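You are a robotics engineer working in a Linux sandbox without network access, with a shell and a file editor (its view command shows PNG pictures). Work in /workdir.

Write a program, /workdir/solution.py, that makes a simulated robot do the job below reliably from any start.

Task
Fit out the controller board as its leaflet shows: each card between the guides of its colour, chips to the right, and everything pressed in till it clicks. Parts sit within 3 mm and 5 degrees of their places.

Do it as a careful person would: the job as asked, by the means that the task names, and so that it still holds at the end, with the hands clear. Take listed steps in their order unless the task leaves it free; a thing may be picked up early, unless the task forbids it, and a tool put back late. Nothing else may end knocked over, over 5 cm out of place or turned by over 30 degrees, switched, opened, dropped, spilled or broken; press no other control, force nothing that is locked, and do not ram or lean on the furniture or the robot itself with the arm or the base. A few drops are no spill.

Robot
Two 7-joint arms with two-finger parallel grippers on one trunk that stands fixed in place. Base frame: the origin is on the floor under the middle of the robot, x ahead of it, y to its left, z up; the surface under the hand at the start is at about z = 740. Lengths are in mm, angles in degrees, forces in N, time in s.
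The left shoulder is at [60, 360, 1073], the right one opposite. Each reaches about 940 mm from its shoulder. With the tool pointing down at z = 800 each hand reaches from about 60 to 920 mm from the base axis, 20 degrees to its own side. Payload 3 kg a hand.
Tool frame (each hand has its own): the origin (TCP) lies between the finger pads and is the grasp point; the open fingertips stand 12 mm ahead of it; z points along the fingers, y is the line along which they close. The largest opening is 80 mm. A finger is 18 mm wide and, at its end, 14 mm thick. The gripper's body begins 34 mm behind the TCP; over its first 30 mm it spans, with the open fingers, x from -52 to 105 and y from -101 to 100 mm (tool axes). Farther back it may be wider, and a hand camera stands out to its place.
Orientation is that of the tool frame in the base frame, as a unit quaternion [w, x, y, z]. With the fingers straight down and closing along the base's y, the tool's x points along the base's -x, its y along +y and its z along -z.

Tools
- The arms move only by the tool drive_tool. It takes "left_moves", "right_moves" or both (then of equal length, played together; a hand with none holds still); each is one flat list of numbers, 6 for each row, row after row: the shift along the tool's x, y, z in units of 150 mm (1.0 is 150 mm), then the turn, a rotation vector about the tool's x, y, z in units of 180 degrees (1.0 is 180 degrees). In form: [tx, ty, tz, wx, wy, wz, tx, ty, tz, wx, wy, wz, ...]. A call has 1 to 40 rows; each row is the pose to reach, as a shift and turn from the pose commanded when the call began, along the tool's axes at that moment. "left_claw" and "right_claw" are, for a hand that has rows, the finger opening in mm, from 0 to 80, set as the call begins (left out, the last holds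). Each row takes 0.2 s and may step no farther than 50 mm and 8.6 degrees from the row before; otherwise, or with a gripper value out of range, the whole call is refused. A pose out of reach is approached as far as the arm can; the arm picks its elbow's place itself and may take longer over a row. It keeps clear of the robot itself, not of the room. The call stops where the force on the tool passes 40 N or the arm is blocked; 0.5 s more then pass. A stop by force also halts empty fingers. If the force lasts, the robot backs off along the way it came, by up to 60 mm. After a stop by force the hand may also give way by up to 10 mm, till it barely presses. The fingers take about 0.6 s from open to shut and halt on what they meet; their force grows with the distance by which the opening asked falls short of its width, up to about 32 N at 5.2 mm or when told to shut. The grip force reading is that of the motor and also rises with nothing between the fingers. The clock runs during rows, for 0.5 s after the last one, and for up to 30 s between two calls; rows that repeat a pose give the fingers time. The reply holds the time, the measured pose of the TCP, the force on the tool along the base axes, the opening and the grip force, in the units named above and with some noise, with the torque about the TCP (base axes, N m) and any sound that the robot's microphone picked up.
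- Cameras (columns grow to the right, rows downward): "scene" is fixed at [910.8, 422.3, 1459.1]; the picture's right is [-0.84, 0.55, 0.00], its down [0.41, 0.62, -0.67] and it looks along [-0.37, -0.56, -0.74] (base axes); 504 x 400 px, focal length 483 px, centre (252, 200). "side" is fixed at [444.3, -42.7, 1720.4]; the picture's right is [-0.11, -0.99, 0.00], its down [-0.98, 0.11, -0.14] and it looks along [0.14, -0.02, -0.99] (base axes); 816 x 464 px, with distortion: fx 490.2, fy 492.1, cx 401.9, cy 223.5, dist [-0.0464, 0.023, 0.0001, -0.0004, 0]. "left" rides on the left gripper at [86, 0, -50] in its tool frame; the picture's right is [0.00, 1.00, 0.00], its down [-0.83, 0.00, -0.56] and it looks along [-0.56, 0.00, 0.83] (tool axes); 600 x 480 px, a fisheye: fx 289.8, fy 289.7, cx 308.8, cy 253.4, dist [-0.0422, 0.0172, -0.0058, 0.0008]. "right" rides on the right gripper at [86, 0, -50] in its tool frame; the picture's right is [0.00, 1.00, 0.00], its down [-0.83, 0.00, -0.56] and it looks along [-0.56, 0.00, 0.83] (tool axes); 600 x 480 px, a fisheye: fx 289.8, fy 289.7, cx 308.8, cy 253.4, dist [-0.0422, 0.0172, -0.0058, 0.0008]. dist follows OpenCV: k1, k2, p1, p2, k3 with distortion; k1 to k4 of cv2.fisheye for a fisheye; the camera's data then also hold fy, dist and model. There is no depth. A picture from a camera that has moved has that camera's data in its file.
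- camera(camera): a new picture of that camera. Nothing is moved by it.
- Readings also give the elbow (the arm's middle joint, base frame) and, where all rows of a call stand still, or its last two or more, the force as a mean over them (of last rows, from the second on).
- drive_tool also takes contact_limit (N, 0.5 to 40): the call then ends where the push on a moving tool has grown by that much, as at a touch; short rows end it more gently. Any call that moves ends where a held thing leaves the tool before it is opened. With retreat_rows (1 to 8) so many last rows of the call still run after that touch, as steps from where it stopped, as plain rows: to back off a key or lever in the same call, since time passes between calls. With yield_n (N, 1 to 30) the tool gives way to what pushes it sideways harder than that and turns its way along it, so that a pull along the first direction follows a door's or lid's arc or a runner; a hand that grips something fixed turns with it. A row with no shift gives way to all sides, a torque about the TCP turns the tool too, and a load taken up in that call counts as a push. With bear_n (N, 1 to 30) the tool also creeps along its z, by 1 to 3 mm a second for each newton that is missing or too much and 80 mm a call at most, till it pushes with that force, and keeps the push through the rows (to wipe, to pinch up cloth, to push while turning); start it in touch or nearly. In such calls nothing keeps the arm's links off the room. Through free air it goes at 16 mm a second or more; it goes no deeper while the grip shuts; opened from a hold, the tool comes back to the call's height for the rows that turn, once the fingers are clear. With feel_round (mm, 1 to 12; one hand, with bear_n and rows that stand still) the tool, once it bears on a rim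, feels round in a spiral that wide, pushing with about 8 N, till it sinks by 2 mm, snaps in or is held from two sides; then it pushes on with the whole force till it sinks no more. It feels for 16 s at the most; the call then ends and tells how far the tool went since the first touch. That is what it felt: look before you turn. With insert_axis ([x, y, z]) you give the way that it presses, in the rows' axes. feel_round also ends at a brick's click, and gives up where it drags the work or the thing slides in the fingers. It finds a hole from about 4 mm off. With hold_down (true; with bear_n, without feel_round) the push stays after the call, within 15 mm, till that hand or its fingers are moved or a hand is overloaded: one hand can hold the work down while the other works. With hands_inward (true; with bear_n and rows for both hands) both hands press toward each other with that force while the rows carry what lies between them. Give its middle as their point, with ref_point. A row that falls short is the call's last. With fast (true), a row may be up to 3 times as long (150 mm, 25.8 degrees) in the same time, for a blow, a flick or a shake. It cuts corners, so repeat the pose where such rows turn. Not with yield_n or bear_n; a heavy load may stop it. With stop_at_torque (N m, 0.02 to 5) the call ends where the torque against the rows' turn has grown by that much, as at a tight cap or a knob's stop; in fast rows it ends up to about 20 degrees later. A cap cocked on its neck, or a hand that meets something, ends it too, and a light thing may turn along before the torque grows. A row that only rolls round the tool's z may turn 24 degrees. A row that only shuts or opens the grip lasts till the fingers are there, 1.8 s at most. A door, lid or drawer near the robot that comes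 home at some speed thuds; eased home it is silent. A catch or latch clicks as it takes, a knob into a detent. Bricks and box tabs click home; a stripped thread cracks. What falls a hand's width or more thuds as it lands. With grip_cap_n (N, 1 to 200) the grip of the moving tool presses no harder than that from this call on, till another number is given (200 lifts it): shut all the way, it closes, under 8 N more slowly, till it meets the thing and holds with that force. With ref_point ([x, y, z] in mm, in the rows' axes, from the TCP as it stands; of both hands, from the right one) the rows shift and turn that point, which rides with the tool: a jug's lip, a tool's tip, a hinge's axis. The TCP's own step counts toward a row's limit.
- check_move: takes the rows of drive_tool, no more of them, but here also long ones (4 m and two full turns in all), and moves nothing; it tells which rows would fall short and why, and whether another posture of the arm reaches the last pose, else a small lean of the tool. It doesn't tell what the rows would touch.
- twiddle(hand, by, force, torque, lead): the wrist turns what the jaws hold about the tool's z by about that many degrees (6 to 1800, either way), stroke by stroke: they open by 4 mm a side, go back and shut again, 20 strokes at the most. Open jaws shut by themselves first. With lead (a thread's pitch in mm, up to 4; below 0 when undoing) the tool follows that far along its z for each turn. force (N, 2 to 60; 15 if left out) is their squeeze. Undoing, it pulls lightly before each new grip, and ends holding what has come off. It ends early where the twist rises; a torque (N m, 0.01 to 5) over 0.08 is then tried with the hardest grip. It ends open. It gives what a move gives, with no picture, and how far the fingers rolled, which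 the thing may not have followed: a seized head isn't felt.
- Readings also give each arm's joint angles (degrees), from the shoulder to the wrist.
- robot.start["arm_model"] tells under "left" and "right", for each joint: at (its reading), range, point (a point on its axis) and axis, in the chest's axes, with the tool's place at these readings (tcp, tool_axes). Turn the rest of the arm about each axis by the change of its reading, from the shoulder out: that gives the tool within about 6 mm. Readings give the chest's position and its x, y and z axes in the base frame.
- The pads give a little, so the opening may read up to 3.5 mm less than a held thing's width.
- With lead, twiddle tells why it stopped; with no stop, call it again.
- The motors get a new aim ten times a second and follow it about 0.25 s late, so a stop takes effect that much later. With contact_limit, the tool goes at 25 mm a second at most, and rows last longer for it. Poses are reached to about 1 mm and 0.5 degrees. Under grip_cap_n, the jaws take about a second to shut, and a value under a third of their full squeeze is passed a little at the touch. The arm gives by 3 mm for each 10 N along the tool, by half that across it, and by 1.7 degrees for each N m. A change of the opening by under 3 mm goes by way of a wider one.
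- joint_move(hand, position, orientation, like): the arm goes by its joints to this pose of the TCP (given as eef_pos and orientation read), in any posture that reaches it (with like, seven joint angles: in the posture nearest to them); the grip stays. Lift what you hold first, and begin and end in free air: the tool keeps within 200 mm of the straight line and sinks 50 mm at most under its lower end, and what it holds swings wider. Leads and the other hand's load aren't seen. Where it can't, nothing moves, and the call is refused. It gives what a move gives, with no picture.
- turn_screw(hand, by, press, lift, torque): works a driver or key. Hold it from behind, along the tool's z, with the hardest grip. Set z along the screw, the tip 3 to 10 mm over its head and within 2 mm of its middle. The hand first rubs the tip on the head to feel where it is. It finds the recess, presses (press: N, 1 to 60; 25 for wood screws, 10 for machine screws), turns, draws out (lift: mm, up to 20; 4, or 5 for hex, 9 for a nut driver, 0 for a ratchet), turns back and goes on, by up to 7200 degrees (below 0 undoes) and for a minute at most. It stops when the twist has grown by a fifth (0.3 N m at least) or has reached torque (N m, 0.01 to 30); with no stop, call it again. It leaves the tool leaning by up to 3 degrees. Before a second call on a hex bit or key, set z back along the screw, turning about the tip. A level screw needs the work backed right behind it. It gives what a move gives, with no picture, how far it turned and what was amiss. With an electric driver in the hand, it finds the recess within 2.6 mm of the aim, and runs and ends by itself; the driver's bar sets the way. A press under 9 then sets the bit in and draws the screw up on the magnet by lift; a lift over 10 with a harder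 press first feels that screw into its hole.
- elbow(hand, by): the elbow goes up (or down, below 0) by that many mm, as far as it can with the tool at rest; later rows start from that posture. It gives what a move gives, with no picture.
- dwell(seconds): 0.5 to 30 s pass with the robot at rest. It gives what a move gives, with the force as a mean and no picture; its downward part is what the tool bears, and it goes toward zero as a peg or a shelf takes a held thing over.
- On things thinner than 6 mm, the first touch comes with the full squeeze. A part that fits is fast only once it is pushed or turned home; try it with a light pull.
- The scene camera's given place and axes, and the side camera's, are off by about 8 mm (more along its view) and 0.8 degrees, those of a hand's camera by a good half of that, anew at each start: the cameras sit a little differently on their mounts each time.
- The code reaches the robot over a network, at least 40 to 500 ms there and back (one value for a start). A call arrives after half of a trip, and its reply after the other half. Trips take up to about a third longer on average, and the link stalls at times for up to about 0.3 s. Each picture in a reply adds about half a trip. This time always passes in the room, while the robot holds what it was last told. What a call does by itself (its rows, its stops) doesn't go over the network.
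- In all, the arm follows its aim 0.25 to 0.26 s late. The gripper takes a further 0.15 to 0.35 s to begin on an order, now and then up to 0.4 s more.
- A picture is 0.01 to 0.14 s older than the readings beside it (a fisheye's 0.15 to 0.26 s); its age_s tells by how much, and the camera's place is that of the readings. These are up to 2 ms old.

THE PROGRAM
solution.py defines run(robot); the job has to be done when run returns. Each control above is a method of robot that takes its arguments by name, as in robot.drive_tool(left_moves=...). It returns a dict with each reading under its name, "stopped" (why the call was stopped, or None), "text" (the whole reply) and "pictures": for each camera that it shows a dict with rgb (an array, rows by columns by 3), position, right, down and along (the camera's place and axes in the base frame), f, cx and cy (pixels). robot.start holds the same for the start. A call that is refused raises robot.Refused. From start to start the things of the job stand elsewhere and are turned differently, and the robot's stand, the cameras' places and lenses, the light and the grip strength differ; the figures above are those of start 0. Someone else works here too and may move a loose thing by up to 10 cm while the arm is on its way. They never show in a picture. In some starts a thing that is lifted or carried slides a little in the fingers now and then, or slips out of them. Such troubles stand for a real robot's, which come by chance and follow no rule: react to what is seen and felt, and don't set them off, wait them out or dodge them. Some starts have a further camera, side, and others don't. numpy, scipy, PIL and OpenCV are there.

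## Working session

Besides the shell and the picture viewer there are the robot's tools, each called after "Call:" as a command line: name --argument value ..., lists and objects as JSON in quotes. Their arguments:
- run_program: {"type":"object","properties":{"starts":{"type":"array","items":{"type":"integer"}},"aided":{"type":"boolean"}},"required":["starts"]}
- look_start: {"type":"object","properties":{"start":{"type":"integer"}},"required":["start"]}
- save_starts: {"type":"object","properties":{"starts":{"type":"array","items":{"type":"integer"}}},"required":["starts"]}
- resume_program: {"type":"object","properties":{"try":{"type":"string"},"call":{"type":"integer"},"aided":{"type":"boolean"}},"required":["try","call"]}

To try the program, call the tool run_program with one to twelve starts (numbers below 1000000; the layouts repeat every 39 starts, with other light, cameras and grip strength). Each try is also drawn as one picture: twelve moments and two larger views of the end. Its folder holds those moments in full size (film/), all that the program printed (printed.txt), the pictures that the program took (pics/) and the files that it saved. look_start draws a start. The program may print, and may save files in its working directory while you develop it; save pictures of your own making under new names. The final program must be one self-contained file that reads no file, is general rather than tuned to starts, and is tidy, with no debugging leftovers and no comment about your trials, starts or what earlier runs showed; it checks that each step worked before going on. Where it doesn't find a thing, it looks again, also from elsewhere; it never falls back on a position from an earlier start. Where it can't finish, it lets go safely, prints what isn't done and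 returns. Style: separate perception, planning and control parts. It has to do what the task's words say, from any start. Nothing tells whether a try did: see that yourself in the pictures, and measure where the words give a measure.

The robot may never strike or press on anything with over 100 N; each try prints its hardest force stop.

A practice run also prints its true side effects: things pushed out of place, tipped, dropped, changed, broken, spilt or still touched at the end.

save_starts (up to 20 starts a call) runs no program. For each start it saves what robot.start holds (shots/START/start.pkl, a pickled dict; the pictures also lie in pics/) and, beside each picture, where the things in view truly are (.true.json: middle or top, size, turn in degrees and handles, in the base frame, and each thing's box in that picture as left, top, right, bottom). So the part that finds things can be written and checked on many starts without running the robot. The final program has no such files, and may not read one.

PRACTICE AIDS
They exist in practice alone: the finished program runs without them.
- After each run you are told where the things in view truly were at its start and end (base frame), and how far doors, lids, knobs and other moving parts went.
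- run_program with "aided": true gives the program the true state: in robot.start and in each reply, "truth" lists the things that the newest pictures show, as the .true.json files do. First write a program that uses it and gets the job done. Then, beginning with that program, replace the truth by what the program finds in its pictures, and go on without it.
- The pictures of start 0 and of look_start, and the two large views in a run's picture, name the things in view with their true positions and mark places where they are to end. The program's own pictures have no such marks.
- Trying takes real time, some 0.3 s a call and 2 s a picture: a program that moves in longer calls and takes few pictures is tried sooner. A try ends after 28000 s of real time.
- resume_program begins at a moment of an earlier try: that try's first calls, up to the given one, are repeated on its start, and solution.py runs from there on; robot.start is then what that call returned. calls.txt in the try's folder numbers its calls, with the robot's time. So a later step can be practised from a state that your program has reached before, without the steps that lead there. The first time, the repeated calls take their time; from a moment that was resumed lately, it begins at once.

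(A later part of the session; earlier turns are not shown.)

View /workdir/v/a.png

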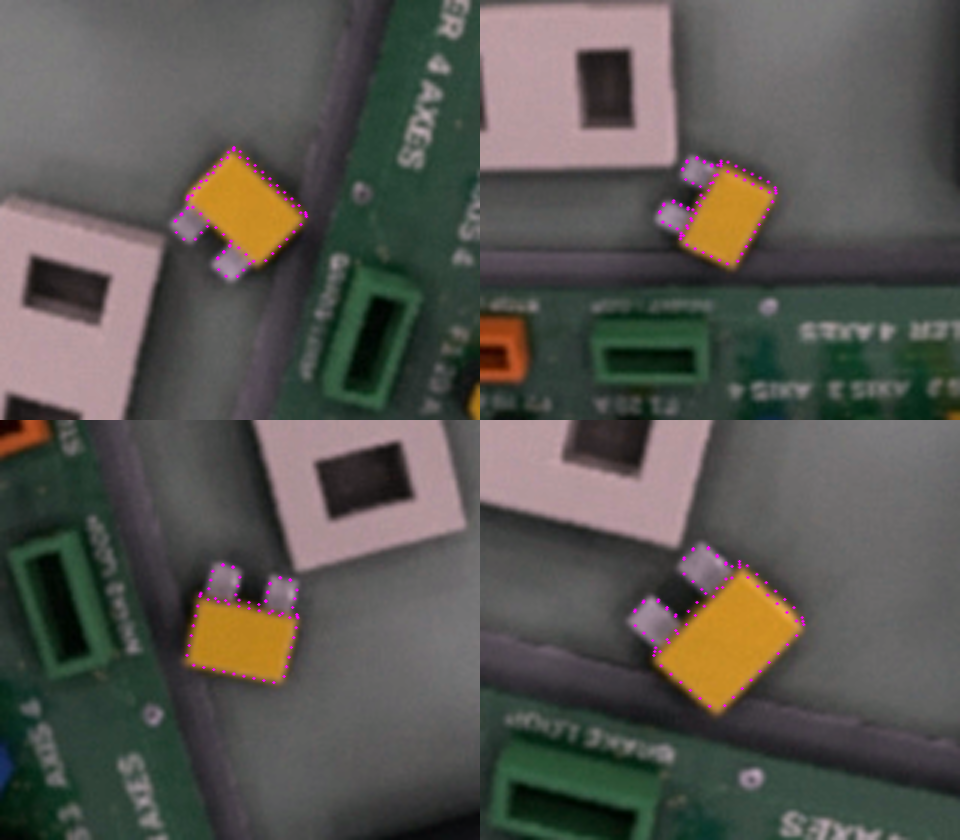

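```bash
cd /workdir; for f in runs/02[1-9]*/log.txt runs/03[05]*/log.txt; do grep -v "^    " $f | awk -v f=${f:5:12} '/^PICK/{ if(p) print f, p, "->", r; p=""; r=""; c=$NF; sub("cost","",c); if ($0~/ROUGH/ || ($0~/fuse/ && c+0>31)) p=$0; next} p&&r==""{r=$0} END{if(p) print f,p,"->",r}'; grep -c "no way to take" $f | grep -v '^0' | sed "s|^|   NOWAY ${f:5:12} |"; done | sed 's/PICK #[0-9]* //' | cut -c1-170
```

```text
021_start511 green plug [928.4,-226.8,759.5] right ROUGH open31 tilt36 cost18.1 -> ASIDE
021_start529 relay [853.7,-30.2,768.8] right ROUGH open27 tilt19 cost28.9 -> !! #208 something is no longer where it was
021_start529 relay [854.8,-27.2,770.4] right ROUGH open43 tilt28 cost12.4 -> !! #468 the relay is caught on something
021_start529 relay [854.1,-28.2,773.6] right ROUGH open44 tilt28 cost17.1 -> !! #494 the relay is caught on something
021_start529 relay [855.3,-28.5,771.9] right ROUGH open40 tilt39 cost19.8 -> !! #518 the relay is caught on something
021_start529 relay [853.7,-28.8,774.3] right ROUGH open40 tilt28 cost24.0 -> !! #544 the relay is caught on something
021_start529 relay [855.,-28.6,772.6] right ROUGH open29 tilt32 cost24.4 -> !! #596 the right arm has no free way
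021_start529 relay [855.,-30.,772.6] right ROUGH open35 tilt24 cost16.2 -> !! #603 the fingers met something beside the relay
021_start529 relay [854.7,-28.3,773.4] right ROUGH open43 tilt39 cost22.0 -> !! #628 the relay is caught on something
021_start529 relay [854.4,-28.6,773.3] right ROUGH open45 tilt28 cost23.4 -> !! #655 the relay is caught on something
021_start529 relay [854.3,-28.4,773.4] right ROUGH open43 tilt39 cost26.2 -> !! #679 the relay is caught on something
021_start529 relay [854.7,-28.6,773.7] right ROUGH open45 tilt28 cost28.1 -> !! #737 the relay is caught on something
021_start529 relay [854.2,-28.4,773.1] right ROUGH open43 tilt39 cost30.1 -> !! #762 the relay is caught on something
021_start529 relay [853.4,-28.7,773.2] right ROUGH open45 tilt28 cost31.5 -> !! #788 the relay is caught on something
021_start529 relay [854.2,-28.4,773.4] right ROUGH open43 tilt39 cost33.8 -> !! #813 the relay is caught on something
021_start529 relay [853.4,-29.,774.8] right ROUGH open25 tilt19 cost29.5 -> !! #834 the fingers met something beside the relay
021_start529 relay [855.,-28.5,773.] right ROUGH open29 tilt32 cost25.2 -> !! #886 the right arm has no free way
021_start529 relay [856.3,-29.4,773.] right ROUGH open36 tilt24 cost22.2 -> !! #893 the fingers met something beside the relay
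021_start529 relay [855.2,-28.3,773.6] right ROUGH open44 tilt28 cost37.0 -> !! #918 the relay is caught on something
021_start529 relay [853.4,-28.9,774.7] right ROUGH open38 tilt24 cost27.9 -> !! #938 the fingers met something beside the relay
021_start529 relay [853.9,-28.8,774.7] right ROUGH open23 tilt39 cost30.7 -> !! #958 the fingers met something beside the relay
021_start529 relay [854.7,-28.2,773.9] right ROUGH open43 tilt39 cost38.6 -> !! #1016 the relay is caught on something
021_start529 relay [856.2,-31.6,767.5] right ROUGH open37 tilt28 cost37.9 -> !! #1043 the relay is caught on something
021_start529 relay [854.4,-28.4,773.3] right ROUGH open43 tilt39 cost43.0 -> !! #1067 the relay is caught on something
021_start529 relay [855.,-29.5,770.4] right ROUGH open35 tilt24 cost29.4 -> !! #1088 the fingers met something beside the relay
021_start529 relay [853.7,-28.4,773.1] right ROUGH open45 tilt28 cost43.7 -> !! #1113 the relay is caught on something
021_start535 fuse [719.9,-154.1,745.9] right ROUGH open39 tilt0 cost15.6 -> !! #562 the fingers met something beside the fuse
021_start535 fuse [719.4,-153.7,744.5] right ROUGH open47 tilt12 cost20.5 -> ASIDE
021_start537 fuse [665.8,-249.,744.5] right ROUGH open39 tilt12 cost5.5 -> !! INJECTED fuse [670.8,-247.4,853.2]
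022_start536 fuse [620.3,-23.4,745.9] right ROUGH open39 tilt12 cost19.7 -> ASIDE
023_start554 fuse [859.4,-183.8,750.5] right ROUGH open47 tilt12 cost17.1 -> ASIDE
   NOWAY 023_start554 1
023_start556 fuse [429.8,-329.,750.] right ROUGH open24 tilt12 cost1.1 -> ASIDE
023_start556 fuse [419.8,-139.4,750.] right ROUGH open24 tilt12 cost1.1 -> ASIDE
023_start556 fuse [418.4,-140.1,750.] right ROUGH open24 tilt12 cost1.1 -> ASIDE
023_start556 fuse [419.8,-139.1,750.] right ROUGH open23 tilt12 cost1.0 -> ASIDE
023_start556 fuse [419.5,-140.6,750.] right ROUGH open24 tilt12 cost1.0 -> ASIDE
023_start556 fuse [419.1,-140.1,750.] right ROUGH open24 tilt12 cost1.1 -> ASIDE
023_start556 fuse [419.3,-139.8,750.] right ROUGH open23 tilt12 cost1.0 -> ASIDE
023_start556 fuse [418.1,-140.5,750.] right ROUGH open24 tilt12 cost1.1 -> ASIDE
023_start556 fuse [419.6,-139.3,750.] right ROUGH open23 tilt12 cost1.0 -> ASIDE
023_start556 fuse [418.7,-140.3,750.] right ROUGH open24 tilt12 cost1.1 -> ASIDE
023_start556 fuse [418.4,-139.8,750.] right ROUGH open24 tilt12 cost1.1 -> ASIDE
023_start556 fuse [419.,-139.7,750.] right ROUGH open23 tilt12 cost1.0 -> ASIDE
023_start556 fuse [420.1,-139.9,750.] right ROUGH open23 tilt12 cost1.0 -> ASIDE
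023_start556 fuse [420.5,-139.1,750.] right ROUGH open24 tilt12 cost1.1 -> ASIDE
023_start556 fuse [418.8,-140.3,750.] right ROUGH open23 tilt12 cost1.0 -> ASIDE
023_start556 fuse [419.2,-140.2,750.] right ROUGH open24 tilt12 cost1.1 -> ASIDE
023_start556 fuse [419.5,-140.4,750.] right ROUGH open24 tilt12 cost1.0 -> ASIDE
023_start556 fuse [418.6,-140.3,750.] right ROUGH open24 tilt12 cost1.1 -> ASIDE
023_start556 fuse [419.5,-140.1,750.] right ROUGH open24 tilt12 cost1.1 -> ASIDE
023_start556 fuse [419.5,-140.6,750.] right ROUGH open24 tilt12 cost1.0 -> ASIDE
023_start556 fuse [419.7,-139.3,750.] right ROUGH open24 tilt12 cost1.1 -> ASIDE
023_start556 fuse [419.7,-139.6,750.] right ROUGH open24 tilt12 cost1.0 -> ASIDE
023_start556 fuse [419.1,-139.,750.] right ROUGH open24 tilt12 cost1.1 -> ASIDE
023_start556 fuse [419.1,-139.3,750.] right ROUGH open23 tilt12 cost1.1 -> ASIDE
023_start567 orange plug [664.7,-203.7,768.6] right ROUGH open29 tilt0 cost4.3 -> ASIDE
023_start568 fuse [725.5,-143.3,745.8] right ROUGH open41 tilt12 cost8.0 -> ASIDE
023_start568 orange plug [907.8,-243.9,759.5] right ROUGH open30 tilt36 cost6.5 -> ASIDE
023_start574 fuse [720.1,-152.6,744.5] right ROUGH open47 tilt12 cost20.6 -> ASIDE
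   NOWAY 023_start574 1
029_start568 fuse [725.6,-143.3,746.3] right ROUGH open41 tilt12 cost8.7 -> ASIDE
029_start568 orange plug [907.7,-243.6,759.5] right ROUGH open29 tilt36 cost6.8 -> ASIDE
030_start593 relay [911.1,-414.2,754.] right ROUGH open36 tilt48 cost5.0 -> !! #197 the right arm has no free way
030_start593 relay [911.1,-414.2,754.] right ROUGH open37 tilt36 cost5.7 -> !! #201 something is no longer where it was
030_start607 fuse [724.7,-143.4,746.2] right ROUGH open48 tilt12 cost10.0 -> ASIDE
030_start607 orange plug [906.9,-243.6,759.5] right ROUGH open29 tilt28 cost7.0 -> ASIDE
030_start613 fuse [721.3,-153.9,745.7] right ROUGH open41 tilt0 cost14.7 -> !! #489 the fingers met something beside the fuse
030_start613 fuse [721.4,-153.6,744.5] right ROUGH open47 tilt12 cost17.5 -> ASIDE
030_start615 fuse [666.8,-248.6,744.5] right ROUGH open39 tilt12 cost5.5 -> ASIDE
035_start628 green plug [929.1,-226.5,759.5] right ROUGH open31 tilt36 cost16.5 -> ASIDE
```

```bash
cd /workdir && ls && wc -l src/* && md5sum solution.py tmp/solution_038.py
```

```text
N13
__pycache__
ba.py
brief.py
build.py
cal007.pkl
cam.py
collect.py
data.py
dev.py
drop.py
fake.py
h007.npy
kin.py
lib0.py
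lib1.py
lib2.py
log.py
mont.py
par.sh
pics
res.py
runs
shots
snap.py
solution.py
src
src_021
src_028
src_035
start0
sub.py
sweep.py
t_ba.py
t_bias.py
t_board.py
t_cal.py
t_coarse.py
t_col.py
t_col2.py
t_dbg.py
t_f.py
t_g.py
t_h3.py
t_hand.py
t_hand2.py
t_l.py
t_look.py
t_m.py
t_plan.py
t_ref.py
t_rest.py
t_route.py
t_s.py
t_s2.py
t_scene.py
t_show.py
t_tone.py
t_v.py
t_wob.py
tmp
truth.py
v
    87 src/a_base.py
   279 src/b_shapes.py
   126 src/c_view.py
    76 src/d_edges.py
   145 src/e_search.py
    82 src/f_calibrate.py
   243 src/g_scene.py
   268 src/k_motion.py
   253 src/l_plan.py
   115 src/p_arm.py
   286 src/q_job.py
   175 src/r_run.py
  2135 total
426579abf8c24d4a6dd437515ac54971  solution.py
426579abf8c24d4a6dd437515ac54971  tmp/solution_038.py
```

```bash
cd /workdir && cat src/l_plan.py
```

```text
PAD = grid(np.arange(-8.5, 9), [0], np.arange(-9.5, 12))
# How much wider than a part the fingers may be opened beside it, and what that costs.
GAPS = ((14, 0), (9, 0.4), (6, 1.2), (3.5, 3))
TRANSFER_COST, PRESS_COST = 4, 2.5
PARKED = {"right": frame((400, -390, 1040), DOWN), "left": frame((400, 450, 1040), DOWN)}


def pinches(shape):
    """The ways to close the fingers on a shape: a frame whose y is that way, the half sizes in it, and a cost."""
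    sideways = yawed(shape.body, np.arange(0, max(360 // shape.turns, 90), 90))
    ways = [(way, np.abs(shape.half @ way[:3, :3]), abs(way[0, 1]) * max(shape.body[2] - 40, 0) / 12)
            for way in sideways]
    endways = frame(shape.height / 2 * EZ, np.transpose([[EY, EZ, EX], [-EY, -EZ, EX]], (0, 2, 1)))
    return ways + [(way, np.array([shape.half[1], shape.height / 2, shape.half[0]]), 2) for way in endways
                   if shape.height < 60]


@lru_cache(None)
def grasps_of(shape):
    """Ways to hold a shape, but for its symmetry: the tool's poses in its frame, and what each costs."""
    poses, costs = [], []
    for (way, half, penalty), pitch in itertools.product(pinches(shape), range(-180, 180, 5)):
        endways, rotation = abs(way[2, 1]) > 0.5, turn(pitch * EY) @ DOWN
        if endways and abs(pitch - 90) > 15 and (shape.turns > 2 or pitch < 0):
            continue
        pad, side = PAD @ rotation.T, -1 if rotation[0, 2] < 0 else 1
        across = np.append(side * (half[0] - 1.5 - (side * pad[:, 0]).max() - 2.5 * np.arange(-4, 10)), 0)
        places = grid(across, [0], np.arange(half[2] + 8, -half[2] - 9, -2.5))
        face, scale = ((3.5, 1, half[2]), 2.2) if shape.turns > 2 and not endways else (half, 1)
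        touching = (np.abs(places[:, None] + pad) < face).all(-1)
        count = touching.sum(1) + 1e-6
        on_pad = touching @ PAD / count[:, None]
        off_centre = np.abs(places[:, 0] + on_pad @ rotation[0])
        shallow = (np.abs(places - 11 * rotation[:, 2]) > half).any(1)
        cost = (180 / scale / count - 0.6).clip(0) + 0.15 * off_centre + 0.04 * (np.abs(on_pad[:, 0]) + half[1])
        for k in np.flatnonzero((scale * count > 45) & (off_centre < 6) & (on_pad[:, 2] > 0.9) & shallow):
            tool = way @ frame(places[k], rotation)
            x, y, z = carry(inverse(tool), shape.skin).T
            between = y[(np.abs(x) < 8) & (z < 10.5) & (z > -9)]
            if z.min() > -28 and np.abs(y[(np.abs(x) < 11) & (z < 14)]).max() < half[1] + 0.2 \
                    and (not endways or (len(between) and np.ptp(between) > 2 * half[1] - 0.5)):
                poses.append(tool)
                costs.append(cost[k] + penalty)
    return np.array(poses), np.array(costs)


def snatches(shape, pose):
    """Rough ways to take a thing however it lies: the tool's poses, how wide it is there, and what each costs."""
    points, normals, _ = shape.solids.at(pose).surface(int(3 * shape.shadow))
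    middle, bit, found = points.mean(0), np.linalg.norm(normals[0]), []
    for yaw, pitch, slant in grid(range(0, 360, 15), range(-48, 49, 12), range(-30, 31, 15)):
        rotation = turn(yaw * EZ) @ turn(slant * EX) @ turn(pitch * EY) @ DOWN
        local, facing = (points - middle) @ rotation, unit(normals) @ rotation[:, 1]
        places = grid(np.arange(-36, 37, 4), local[:, 2].min() + np.arange(-6, 28, 2.5))
        contacts = []
        for side in (-1, 1):
            face = np.column_stack([local, 1 - side * facing])[side * facing > 0.6]
            under = (np.abs(face[:, 0] - places[:, :1]) < 7) & (np.abs(face[:, 2] - places[:, 1:]) < 9.5)
            reach = np.where(under, side * face[:, 1], -1e3)
            touching = under & (reach > reach.max(1, keepdims=True, initial=-1e3) - 1.5)
            contacts.append((touching @ face / touching.sum(1, keepdims=True).clip(1), bit * touching.sum(1)))
        (first, second), areas = map(np.array, zip(*contacts))
        width, centre, twist = (second - first)[:, 1], (first + second)[:, :3] / 2, (first + second)[:, 3]
        skew = np.linalg.norm((second - first)[:, ::2], axis=1) / width.clip(1)
        lever = np.linalg.norm(centre @ rotation[:2].T, axis=1)
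        cost = 60 / areas.min(0).clip(1) + 4 * skew + 12 * twist + lever / 8
        rows = np.flatnonzero((areas.min(0) > 8) & (skew < 0.8) & (width > 7) & (width < 74))
        tools = frame(middle, rotation) @ frame(np.insert(places[rows], 1, centre[rows, 1], 1))
        found.append((tools, np.ceil(width[rows]), cost[rows]))
    return map(np.concatenate, zip(*found))


def clear_of_other_arm(name, tools):
    """Whether a hand at each of the poses keeps clear of the other arm when that is parked."""
    other = PARKED[HANDS[1 - HANDS.index(name)]]
    x, y = (tools[:, :2, 3] - other[:2, 3]).T
    return (y * np.sign(other[1, 3]) < -195) & (np.hypot(x, y) > 260)


def width_at(shape, grips):
    """How wide the shape is between the fingers."""
    return 2 * np.append(shape.half[:2], shape.height / 2)[np.abs(grips[..., :3, 1]).argmax(-1)]


@dataclass(eq=False)
class Stop:
    """A place where a part can be let go: on the "table", in a "slot", or "loosely" or "home" in its socket.

    Its depth is how far the part then reaches into the hole.
    """
    way: str
    pose: np.ndarray
    depth: float = 0
    holder: Thing = None

    @property
    def final(self):
        return self.way in ("loosely", "home")


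@dataclass
class Transfer:
    """One hand takes a part with one grip and lets it go at a stop, where it is to have the target's pose.

    With no stop, the grip is a rough one that only serves to put the part aside.
    """
    hand: str
    grip: np.ndarray
    opening: float
    cost: float
    stop: Stop = None
    target: np.ndarray = None
    release: float = 0


def socket_stops(shape, socket):
    loosely = [Stop("loosely", shifted(socket, (shape.entry - 4.5) * EZ), 4.5)] if shape.entry < 20 else []
    return [Stop("home", socket, shape.entry)] + loosely


class Planner:
    """Finds the cheapest chain of transfers that takes a part to one of its goals."""

    def __init__(self, arms, solids, shape, failures=(), held=None):
        """Failures are pairs of a hand and a tool's pose to be avoided; held is the hand and grip that have it."""
        self.terrain, self.shape, self.failures, self.held = Terrain(solids), shape, failures, held
        self.routers = [Router(arms[name], self.terrain) for name in HANDS]
        self.grips, self.grip_costs = grasps_of(shape)
        if held:
            self.grips, self.grip_costs = np.vstack([self.grips, [held[1]]]), np.append(self.grip_costs, 0)
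        self.widths = width_at(shape, self.grips).round()
        self.families = np.unique(self.grips[:, :3, :3].round(3) + 0, axis=0, return_inverse=True)[1].ravel()
        self.ratings = {}

    def clearance_costs(self, tools, widths, ease):
        """What the hand's closeness to other things costs at each pose, and the best opening there."""
        costs, openings = np.full(len(tools), np.inf), np.zeros(len(tools))
        tilt, slant = np.degrees(np.arccos((-tools[:, 2, 2]).clip(-1, 1))), np.abs(tools[:, 2, 1])
        rows = np.flatnonzero(tools[:, 2, 3] > TABLE + 12)
        body = MARGIN_COSTS[self.terrain.room_at(tools[rows], HAND_SKIN)]
        rows, body = rows[body < np.inf], body[body < np.inf]
        for width, (gap, penalty) in itertools.product(np.unique(widths), GAPS):
            some = rows[(widths[rows] == width) & (costs[rows] > penalty * ease[rows])]
            fingers = finger_skin(min(width + gap, 80))
            cost = MARGIN_COSTS[self.terrain.room_at(tools[some], fingers, skim=True)] + penalty * ease[some]
            openings[some[cost < costs[some]]] = width + gap
            costs[some] = np.minimum(costs[some], cost)
        costs[rows] += body + (tilt[rows] / 50) ** 2 + 8 * slant[rows]
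        return costs, openings

    def reach_costs(self, tools, families, clearance):
        """What each pose costs each arm; one posture is sought for each family of like poses."""
        costs = np.full((len(HANDS), len(tools)), np.inf)
        for cost, name, router in zip(costs, HANDS, self.routers):
            stretch = router.arm.stretch(tools)
            rows = np.flatnonzero((clearance < np.inf) & (stretch < 712) & clear_of_other_arm(name, tools))
            rows = rows[np.argsort(clearance[rows])]
            _, first, family = np.unique(families[rows], return_index=True, return_inverse=True)
            cost[rows] = router.postures(tools[rows[first]], 110)[1][family] + (stretch[rows] - 690).clip(0) / 15
            for _, failed in filter(lambda failure: failure[0] == name, self.failures):
                cost[rows] += 4 * (np.linalg.norm(difference(failed, tools[rows]), axis=1) < 22)
        return costs

    def rate(self, stops):
        """For each stop, hand and grip: the cost, and the part's spin and the opening that go with it."""
        new = [stop for stop in stops if stop not in self.ratings]
        if new:
            poses = np.array([stop.pose for stop in new])[:, None] @ self.shape.spins
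            slant, rise = (poses[..., 2, :3] @ self.grips[:, :3, k].T for k in (1, 2))
            stop, spin, grip = np.nonzero((rise < -0.47) & (np.abs(slant) < 0.42))
            tools, ease = poses[stop, spin] @ self.grips[grip], np.array([0.4 if s.final else 1 for s in new])
            costs, openings = np.full((len(HANDS), *rise.shape), np.inf, np.float32), np.zeros(rise.shape, np.float32)
            clearance, openings[stop, spin, grip] = self.clearance_costs(tools, self.widths[grip], ease[stop])
            for width in np.unique(self.widths):
                rows = np.flatnonzero((self.widths[grip] == width) & (clearance < np.inf))
                clearance[rows[self.terrain.room_at(tools[rows], finger_skin(width), True) == len(MARGINS)]] = np.inf
            families = np.ravel_multi_index((stop, spin, self.families[grip]), rise.shape)
            costs[:, stop, spin, grip] = clearance + self.reach_costs(tools, families, clearance)
            for stop, cost, opening in zip(new, costs.swapaxes(0, 1), openings):
                self.ratings[stop] = cost.min(1), cost.argmin(1), opening
        return np.array([self.ratings[stop][0] for stop in stops])

    def choice(self, stop, hand, grip):
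        _, spins, openings = self.ratings[stop]
        return self.shape.spins[spins[hand, grip]], openings[spins[hand, grip], grip]

    def chain(self, start, goals, between):
        """The first transfer of the cheapest chain, or None. With no start, the part is in a hand."""
        stops = goals + between
        rates = self.rate(stops)
        to_go = np.array([PRESS_COST * (stop.way == "loosely") for stop in goals] + [np.inf] * len(between))
        for _ in range(4):
            holding = (rates + to_go[:, None, None]).min(0) + self.grip_costs + TRANSFER_COST
            to_go[len(goals):] = (rates[len(goals):] + holding).min((1, 2))
        if start:
            totals = self.rate([start])[0] + holding
            hand, grip = np.unravel_index(totals.argmin(), totals.shape)
            cost, (spin, opening) = totals[hand, grip], self.choice(start, hand, grip)
        else:
            hand, grip = HANDS.index(self.held[0]), -1
            cost, spin, opening = holding[hand, grip], np.eye(4), 0
        if cost == np.inf:
            return None
        stop = stops[(rates[:, hand, grip] + to_go).argmin()]
        last_spin, release = self.choice(stop, hand, grip)
        for end, turned in ((start, spin), (stop, last_spin)):
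            if end and self.routers[hand].postures(end.pose @ turned @ self.grips[[grip]], 110)[1][0] == np.inf:
                self.ratings[end][0][hand, self.families == self.families[grip]] = np.inf
                return self.chain(start, goals, between)
        return Transfer(HANDS[hand], spin @ self.grips[grip], opening, cost, stop,
                        stop.pose @ last_spin @ inverse(spin), release)

    def table_stops(self, spots, rests):
        return [Stop("table", self.shape.resting(rest, spot, yaw)) for spot in spots for rest in rests
                for yaw in range(0, 360 // self.shape.turns if abs(rest[2, 2]) > 0.9 else 360, 45)]

    def plan(self, pose, goals, slots, spots):
        """The next transfer for a part, by way of slots and spots on the table where that is better."""
        start, between, best = None if self.held else Stop("table", pose), [], None
        if start and self.rate([start]).min() == np.inf:
            return None
        rests = self.shape.rests
        steady = (rests[:, 2, 2] > -0.9) & (np.abs(rests[:, 2, 0]) < 0.9)
        for more, bound in (([], 3), (slots, 4.5), (self.table_stops(spots, rests[steady]), np.inf),
                            (self.table_stops(spots, rests[~steady]), np.inf)):
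            between += more
            best = self.chain(start, goals, between)
            if best and best.cost < bound * TRANSFER_COST:
                break
        return best

    def snatch(self, pose):
        """The best rough grip on a part, or None; here the part itself has to be among the solids."""
        tools, widths, costs = snatches(self.shape, pose)
        clearance, openings = self.clearance_costs(tools, widths, np.ones(len(tools)))
        families = np.unique(tools[:, :3, :3].round(3) + 0, axis=0, return_inverse=True)[1].ravel()
        costs = costs + clearance + self.reach_costs(tools, families, clearance)
        if costs.min(initial=np.inf) == np.inf:
            return None
        hand, best = np.unravel_index(costs.argmin(), costs.shape)
        return Transfer(HANDS[hand], inverse(pose) @ tools[best], openings[best], costs.min())

    def press(self, pose):
        """The hand and the tool's pose with which shut fingers best touch the top of the part, or None."""
        leans = [0 * EX] + [angle * axis for angle in (-35, -25, -15, 15, 25, 35) for axis in (EX, EY)]
        rotations = (turn(np.outer(np.arange(0, 360, 15), EZ))[:, None] @ turn(leans) @ DOWN).reshape(-1, 3, 3)
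        lowest = -np.sign(rotations[:, 2].round(3)) * [9, 14, 12]
        tools = frame(carry(pose, self.shape.height * EZ), rotations) @ frame(-lowest)
        clearance = (MARGIN_COSTS[self.terrain.room_at(tools, np.vstack([FINGER_SKIN, HAND_SKIN]))]
                     + 12 * (1 + rotations[:, 2, 2]))
        costs = clearance + self.reach_costs(tools, np.arange(len(tools)), clearance)
        hand, best = np.unravel_index(costs.argmin(), costs.shape)
        return (HANDS[hand], tools[best]) if costs.min() < np.inf else None
```

```bash
cd /workdir && cat src/r_run.py
```

```text
class Job(Handler):
    """Works through the leaflet's steps."""

    def __init__(self, robot):
        super().__init__(robot)
        self.arms = {name: hand.kinematics for name, hand in self.hands.items()}
        self.failures = []

    def part_in(self, step):
        return next((part for part in self.scene.parts if part.step == step), None)

    def undone(self):
        return [step for step in range(len(STEPS)) if not (self.part_in(step) and self.part_in(step).seated)]

    def busy_hand(self):
        return next((hand for hand in self.hands.values() if hand.part), None)

    def spots(self, terrain):
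        return terrain.free_spots((max(self.scene.board.pose[0, 3] - 370, 380), -440), (740, 280))

    def shut_in(self):
        """The steps whose sockets no hand could get at once the parts before them are in."""
        scene, steps = self.scene, []
        solids = scene.solids(*scene.loose())
        for step, (kind, _) in enumerate(STEPS):
            stops = socket_stops(SHAPES[kind], scene.socket(step))
            if len(stops) > 1 and Planner(self.arms, solids, SHAPES[kind]).rate(stops).min() == np.inf:
                steps.append(step)
            solids.append(SHAPES[kind].solids.at(scene.socket(step)))
        return steps

    def plan(self, part, goals=None):
        """The next transfer of a part toward its goals; with none, to any bare spot on the table."""
        hand = self.busy_hand()
        planner = Planner(self.arms, self.scene.solids(part), part.shape, self.failures,
                          hand and (hand.name, hand.grip))
        if goals is None:
            spots = self.spots(Terrain(self.scene.solids()))
            return planner.plan(part.pose, planner.table_stops(spots, part.shape.rests), [], [])
        holder, slots = self.scene.slots(part.kind)
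        others = [other.place for other in self.scene.parts if other is not part and other.pose is not None]
        slots = [Stop("slot", holder.pose @ slot, holder.shape.height - SLOT_FLOOR, holder) for slot in slots
                 if all(np.linalg.norm(carry(holder.pose @ slot, part.shape.body) - place) > 22 for place in others)]
        return planner.plan(part.pose, goals, slots, self.spots(planner.terrain))

    def snatch(self, part, without=()):
        return Planner(self.arms, self.scene.solids(*without), part.shape, self.failures).snatch(part.pose)

    def free_up(self, part, others):
        """The transfer that best brings a shut-in part into the open: its own, or that of a neighbour."""
        own = self.snatch(part)
        distances = {other: np.linalg.norm(other.place - part.place) for other in others if other is not part}
        near = [other for other in sorted(distances, key=distances.get) if distances[other] < 130]
        if near and (own is None or own.cost > 7):
            freed = self.snatch(part, near)
            for other in near if freed and (own is None or freed.cost < own.cost - 2) else []:
                transfer = self.plan(other) or (own is None and self.snatch(other))
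                if transfer:
                    return other, transfer
        return part, own

    def next_transfer(self, kind, goals):
        """Which part to take and how.

        First comes what has fallen on the board, then a part of the kind that can go toward its goals.
        Failing that, such a part or a neighbour of it is brought into the open.
        """
        free = [part for part in self.scene.parts if part.pose is not None and part.step is None]
        for part in filter(self.scene.on_board, free):
            transfer = self.plan(part, goals if part.kind == kind else None) or self.snatch(part)
            if transfer:
                return part, transfer
        wanted = [part for part in free if part.kind == kind]
        plans = [(part, transfer) for part in wanted for transfer in [self.plan(part, goals)] if transfer]
        if plans:
            return min(plans, key=lambda plan: plan[1].cost)
        for part in wanted:
            other, transfer = self.free_up(part, free)
            if transfer:
                return other, transfer
        for part in wanted:
            part.lose()
        raise Setback(f"there is no way to take a {kind} to its place")

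    def advance(self, step, loosely):
        """Do the next thing that brings a step nearer to its end."""
        kind, socket, hand, part = STEPS[step][0], self.scene.socket(step), self.busy_hand(), self.part_in(step)
        goals = socket_stops(SHAPES[kind], socket)[loosely:]
        if hand:
            part = hand.part
            transfer = hand.knows_grip() and self.plan(part, goals if part.kind == kind else None)
        elif part:
            press = Planner(self.arms, self.scene.solids(part), part.shape, self.failures).press(socket)
            if press is None:
                raise Setback(f"no hand can press on the {kind}")
            self.failures.append(press)
            return self.press(part, *press)
        else:
            part, transfer = self.next_transfer(kind, goals)
            self.failures.append((transfer.hand, part.pose @ transfer.grip))
            self.pick(part, transfer)
            self.failures.pop()
        hand = self.take_turn(self.busy_hand().name)
        if not (transfer and transfer.stop):
            return self.put_aside(hand, self.spots(Terrain(self.scene.solids())))
        self.failures.append((hand.name, transfer.target @ hand.grip))
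        if self.place(hand, transfer) and transfer.stop.final:
            part.step = step
        self.failures.pop()

    def recover(self):
        """Get the hands up, and note what they have lost."""
        for hand in self.hands.values():
            if hand.part:
                hand.settle()
                if not hand.has_hold():
                    self.let_go(hand, 0).lose()
            self.lift(hand)

    def persist(self, done, action, tries=24):
        """Repeat an action until it has done its work, looking again after each setback."""
        self.failures = []
        for attempt in range(tries):
            try:
                self.recover()
                if self.scene.lost():
                    self.find_lost(nearby=attempt % 5 < 4)
                if done():
                    return
                action()
            except Setback as setback:
                print(f"Trying again, as {setback}.")
        raise Setback("too many tries failed")

    def inspect(self):
        """Look at the board, and reopen the steps whose parts are missing or stand too high."""
        views = self.look("right", CHECK_VIEWS, self.scene.board.pose[:2, 3])
        for part, height in self.scene.heights(views).items():
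            if np.isnan(height):
                part.lose()
            elif height > 3:
                part.pose, part.seated = shifted(part.pose, height * EZ), False

    def work(self):
        self.persist(lambda: self.scene.leaflet.pose is not None, self.survey, tries=3)
        for step in self.shut_in():
            self.persist(lambda: self.part_in(step), lambda: self.advance(step, loosely=True))
        for _ in range(2):
            for step in self.undone():
                self.persist(lambda: step not in self.undone(), lambda: self.advance(step, loosely=False))
            self.inspect()
            if not self.undone():
                return

    def withdraw(self):
        """Let go of what is held, and take the hands clear."""
        for hand in self.hands.values():
            try:
                self.recover()
                if hand.part:
                    self.put_aside(hand, self.spots(Terrain(self.scene.solids())))
                self.park(hand)
            except Setback as setback:
                print(f"While withdrawing, {setback}.")


def run(robot):
    job = Job(robot)
    try:
        job.work()
    except Setback as setback:
        print(f"Giving up, as {setback}.")
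    job.withdraw()
    left = [STEPS[step][0] for step in job.undone()]
    print(f"Not done: {', '.join(left)}." if left else "All parts have clicked home.")
```

```bash
cd /workdir && cat src/q_job.py
```

```text
# Views as (x, y, distance, yaw, pitch): wide ones in front of the robot, the others from a place of interest.
WIDE_VIEWS = {"right": ((520, -270, 330, 0, 20), (780, -320, 330, 0, 10)),
              "left": ((520, 120, 330, 0, 20), (760, 200, 330, 0, 15))}
CLOSE_VIEWS = {"right": ((-10, -100, 200, -70, 15), (0, -100, 250, 0, 5), (-150, -110, 260, 60, 25),
                         (0, -100, 200, 100, 20), (10, -80, 190, 170, 34)),
               "left": ((0, 70, 210, 70, 15), (0, 70, 250, 0, 5), (-150, 90, 260, -60, 25),
                        (0, 70, 210, -100, 20), (10, 70, 200, -170, 34))}
LOCAL_VIEWS = ((0, 0, 250, -75, 20), (0, 0, 280, 0, 10), (0, 0, 250, 75, 20), (0, 0, 230, 150, 30))
CHECK_VIEWS = ((0, -90, 190, -70, 0), (0, -90, 200, 0, -10), (10, 70, 250, 0, -5))
# How much higher than need be a part is lined up, as it may have slid down in the fingers.
LEEWAY = 12
# How high over its seat a small part stands while it rests on the catches of its socket.
ON_CATCHES = 5.8


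class Explorer:
    """Moves the hands through free air, and looks with their cameras."""

    def __init__(self, robot):
        self.scene = Scene(robot.start)
        self.hands = {name: Hand(robot, name) for name in HANDS}

    def router(self, hand):
        load = carry(inverse(hand.grip), hand.part.shape.skin) if hand.part else np.zeros((0, 3))
        return Router(hand.kinematics, Terrain(self.scene.solids()), hand.opening, load)

    def go(self, hand, poses):
        """Take the hand to the first of the poses that it can get to; tells whether there was one."""
        router = self.router(hand)
        poses = poses[router.rise(poses) < 8]
        for joints, cost in zip(*router.postures(poses)):
            path = router.route(hand.joints, joints) if cost < np.inf and router.room(joints[None])[0] == 0 else None
            if path:
                hand.follow(path)
                return True
        return False

    def go_straight(self, hand, pose):
        hand.follow(Router(hand.kinematics, None).straight(hand.joints, pose, 2))

    def go_up(self, hand, pose, tolerance):
        """Rise straight to a pose; where no joint path leads there, the arm is left to find its own way."""
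        path = Router(hand.kinematics, None).straight(hand.joints, pose, tolerance)
        if path:
            hand.follow(path)
        else:
            hand.grope(-hand.height_over(pose), 10)

    def hover(self, hand, pose):
        """Take the hand to a safe height right over a pose, in a posture from which it can go down."""
        router = self.router(hand)
        rise = max(router.rise(pose), 0)
        (low,), (cost,) = router.postures(pose[None], rise)
        high = router.follow(low, shifted(pose, rise * EZ)) if cost < np.inf else None
        hand.follow(None if high is None else router.route(hand.joints, high))

    def lift(self, hand):
        """Take the hand straight up to a safe height."""
        pose, rise = hand.pose, self.router(hand).rise(hand.pose)
        if rise > 55:
            self.go_up(hand, shifted(pose, 40 * EZ), 0.5)
        if rise > 12:
            self.go_up(hand, shifted(pose, rise * EZ), 2)

    def park(self, hand):
        there = np.linalg.norm(difference(hand.pose, PARKED[hand.name])) < 10
        if not there and not self.go(hand, shifted(PARKED[hand.name], np.outer((0, 40), EZ))):
            raise Setback(f"the {hand.name} arm cannot get out of the way")

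    def take_turn(self, name):
        """The hand that is to work, once the other one is out of its way."""
        self.park(self.hands[HANDS[1 - HANDS.index(name)]])
        return self.hands[name]

    def view(self, hand):
        view = self.scene.view(hand.picture(), hand.name, hand.pose, hand.opening)
        if hand.part:
            view.hand.append(hand.part.shape.solids.at(hand.pose @ inverse(hand.grip)))
        return view

    def look(self, name, stations, origin=(0, 0)):
        """Views from the stations; a hand that holds a part looks past it."""
        hand = self.take_turn(name)
        sight = hand.mount @ frame(rotation=turn(20 * bool(hand.part) * EY))
        return [self.view(hand) for x, y, *aim in stations
                if self.go(hand, viewpoints(sight, np.array([x + origin[0], y + origin[1], TABLE + 10]), *aim))]

    def survey(self):
        """Look all over the bench, and find the board and everything on and around it."""
        scene, first = self.scene, self.scene.leaflet.pose is None
        views = self.look("left", WIDE_VIEWS["left"]) + self.look("right", WIDE_VIEWS["right"])
        if first:
            scene.guess_board(scene.first_views + views)
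        for name in HANDS:
            views += self.look(name, CLOSE_VIEWS[name], scene.board.pose[:2, 3])
        if first and not scene.measure_board(views):
            scene.first_views += views
            scene.board.pose = scene.leaflet.pose = None
            raise Setback("the board was not found")
        scene.seek(views)

    def find_lost(self, nearby):
        """Look for lost things everywhere; if nearby, first where they were last."""
        searched = []
        for thing in self.scene.lost() if nearby else []:
            place = thing.last_seen
            if thing.pose is None and place is not None and all(np.linalg.norm(place - p) > 100 for p in searched):
                searched.append(place)
                self.scene.seek(self.look(HANDS[int(place[1] > 60)], LOCAL_VIEWS, place), nearby=True)
        if self.scene.lost():
            self.survey()


class Handler(Explorer):
    """Picks parts up, puts them down and presses them home."""

    def check_around(self, view, target):
        if not self.scene.review(view, target):
            raise Setback("something is no longer where it was")

    def check_hold(self, hand):
        if not hand.has_hold():
            raise Setback(f"the {hand.part.kind} has left the fingers")

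    def pick(self, part, transfer):
        hand = self.take_turn(transfer.hand)
        hand.set_opening(transfer.opening)
        self.hover(hand, part.pose @ transfer.grip)
        self.check_around(self.view(hand), part)
        tool = part.pose @ transfer.grip
        approach = self.router(hand).approach(tool)
        self.go_straight(hand, shifted(tool, approach * EZ))
        if hand.grope(-approach, 4) and hand.height_over(tool) > 2:
            part.lose()
            raise Setback(f"the fingers met something beside the {part.kind}")
        hand.set_opening(0)
        hand.part, hand.first_down = part, -hand.pose[2, :3]
        hand.grip = nudged(transfer.grip, difference(tool, hand.pose) * [1, 0, 1, 0, 1, 0])
        hand.width = transfer.stop and width_at(part.shape, hand.grip)
        part.pose, part.held, part.step = None, True, None
        if not (hand.knows_grip() if transfer.stop else hand.has_hold()):
            self.let_go(hand, transfer.opening).lose(tool[:3, 3])
            raise Setback(f"the fingers did not close on the {part.kind} as expected")
        self.draw_out(hand, transfer.opening)
        self.lift(hand)

    def draw_out(self, hand, opening):
        """Raise the part gently. One that leans in a slot is first stood upright, or it would jam there."""
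        part, pose = hand.part, hand.pose @ inverse(hand.grip)
        holder = self.scene.holder_of(part.kind, pose)
        if holder:
            pivot = frame(carry(pose, (holder.shape.height - SLOT_FLOOR) / 2 * EZ))
            righting = np.append(np.zeros(3), np.degrees(np.cross(pose[:3, 1], pose[:3, 1] * [1, 1, 0])))
            self.go_straight(hand, nudged(pivot, righting) @ inverse(pivot) @ hand.pose)
        start, caught = hand.pose, hand.grope(28, 2.5)
        self.check_hold(hand)
        if caught:
            self.go_straight(hand, start)
            self.let_go(hand, opening).lose()
            raise Setback(f"the {part.kind} is caught on something")

    def let_go(self, hand, opening):
        """Open the fingers; returns the part, which is taken to stay where they held it."""
        part = hand.part
        hand.set_opening(opening)
        part.pose, part.held = hand.pose @ inverse(hand.grip), False
        hand.part = hand.grip = None
        return part

    def has_slid(self, hand, view=None):
        """Allow for a slide of the held part; tells whether that calls for a new plan.

        A slide straight down does no harm, as parts are lowered by feel.
        """
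        self.check_hold(hand)
        shape, slide = hand.part.shape, np.zeros(3)
        if -hand.pose[2, :3] @ hand.first_down < 0.96:
            view = view or self.view(hand)
            slide = self.scene.slide(view, shape, hand.pose, hand.grip, hand.first_down)
            hand.grip = hand.grip @ frame(-slide)
        if view and self.scene.rules_out(view, shape, hand.pose @ inverse(hand.grip)):
            hand.width = None
        return np.linalg.norm(slide) > 3 or not hand.knows_grip()

    def place(self, hand, transfer):
        """Put the held part at its stop; tells whether it did, or has to be planned for anew."""
        stop, part = transfer.stop, hand.part
        target = transfer.target if stop.holder is None else inverse(stop.holder.pose) @ transfer.target
        self.hover(hand, transfer.target @ hand.grip)
        view = self.view(hand)
        if self.has_slid(hand, view):
            return False
        self.check_around(view, stop.holder)
        target = target if stop.holder is None else stop.holder.pose @ target
        for width in (3, 4, 6):
            if not self.line_up(hand, shifted(target, (stop.depth + LEEWAY) * EZ)):
                self.lift(hand)
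                return False
            if (self.push_home if stop.way == "home" else self.set_down)(hand, target, stop.depth, width):
                self.let_go(hand, transfer.release)
                part.pose = shifted(target, ON_CATCHES * EZ) if stop.way == "home" and not part.seated else target
                self.lift(hand)
                return True
        hand.width = None
        raise Setback(f"the {part.kind} did not go in")

    def line_up(self, hand, pose):
        """Hold the part at a pose; tells whether it still sits in the fingers well enough for that."""
        self.go_straight(hand, pose @ hand.grip)
        if self.has_slid(hand):
            return False
        if np.linalg.norm(difference(hand.pose, pose @ hand.grip)) > 1:
            self.go_straight(hand, pose @ hand.grip)
        return True

    def push_home(self, hand, target, depth, width):
        """Push the part into its socket; tells whether it clicked or stays there, else it is drawn out again.

        A small part that meets the catches too soon has slid in the fingers. If they hold it at a slant,
        it may have turned too and would click in askew, so it is left standing, to be pressed home.
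        """
        tool, clicks = target @ hand.grip, hand.clicks
        touched = hand.grope(-hand.height_over(tool) - 4, 3)
        first, slanted = hand.height_over(tool), depth < 20 and tool[2, 2] > -0.92

        def too_soon():
            return slanted and hand.clicks == clicks and ON_CATCHES + 0.8 < hand.height_over(tool) < first - 1.5

        if touched and hand.clicks == clicks and first < 18:
            hand.push(17, lambda: hand.force[2] > 6.5 and too_soon())
            if too_soon():
                return True
        if touched and hand.clicks == clicks:
            hand.feel_in(22, width)
        hand.part.seated = hand.clicks > clicks and hand.height_over(tool) > -LEEWAY
        return hand.part.seated or hand.grope(depth + LEEWAY - hand.height_over(tool), 12)

    def set_down(self, hand, target, depth, width):
        """Lower the part gently onto the table or so deep into a hole; tells whether it stands there."""
        tool, clicks = target @ hand.grip, hand.clicks
        touched = hand.grope(-hand.height_over(tool) - 7, 2.5, pace=1.8)
        if not (touched and depth):
            return touched
        if hand.clicks == clicks:
            hand.push(4.5)
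        sank = hand.clicks == clicks and hand.height_over(tool) > depth - 3 and hand.feel_in(3, width)
        hand.part.seated = hand.clicks > clicks
        if sank or hand.part.seated or hand.height_over(tool) < depth - 3:
            return True
        return hand.grope(depth + LEEWAY - hand.height_over(tool), 12)

    def put_aside(self, hand, spots):
        """Set the held part down on bare table, however it sits in the fingers."""
        router, yaws = self.router(hand), turn(np.outer(np.arange(0, 360, 45), EZ))
        poses = np.concatenate([frame((*spot, TABLE), yaws @ hand.pose[:3, :3]) for spot in spots])
        poses = shifted(poses, np.outer(router.rise(poses) - SAFE_HEIGHT + TABLE, EZ))
        tool = poses[router.postures(poses, 110)[1].argmin()]
        self.hover(hand, tool)
        self.go_straight(hand, shifted(tool, 50 * EZ))
        hand.grope(-70, 3)
        self.let_go(hand, hand.opening + 15).lose()
        self.lift(hand)

    def press(self, part, name, tool):
        """Push a part that stands in its socket home with the fingertips, and rock it if it jams.

        One that stays silent although it is all the way down has clicked before.
        """
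        hand = self.take_turn(name)
        hand.set_opening(0)
        self.hover(hand, tool)
        self.check_around(self.view(hand), part)
        self.go_straight(hand, shifted(tool, 22 * EZ))
        clicks = hand.clicks
        touched = hand.grope(-26, 4) and hand.height_over(tool) < part.shape.entry
        if touched and hand.clicks == clicks:
            hand.push(20)
        for force, radius in ((20, 3), (26, 5)):
            if touched and hand.clicks == clicks:
                hand.rock(force, radius)
        down = abs(hand.height_over(tool)) < 1.2
        self.lift(hand)
        if not (touched and (down or hand.clicks > clicks)):
            part.lose()
            raise Setback(f"the {part.kind} did not click when pressed")
        part.pose, part.seated = self.scene.socket(part.step), True
```

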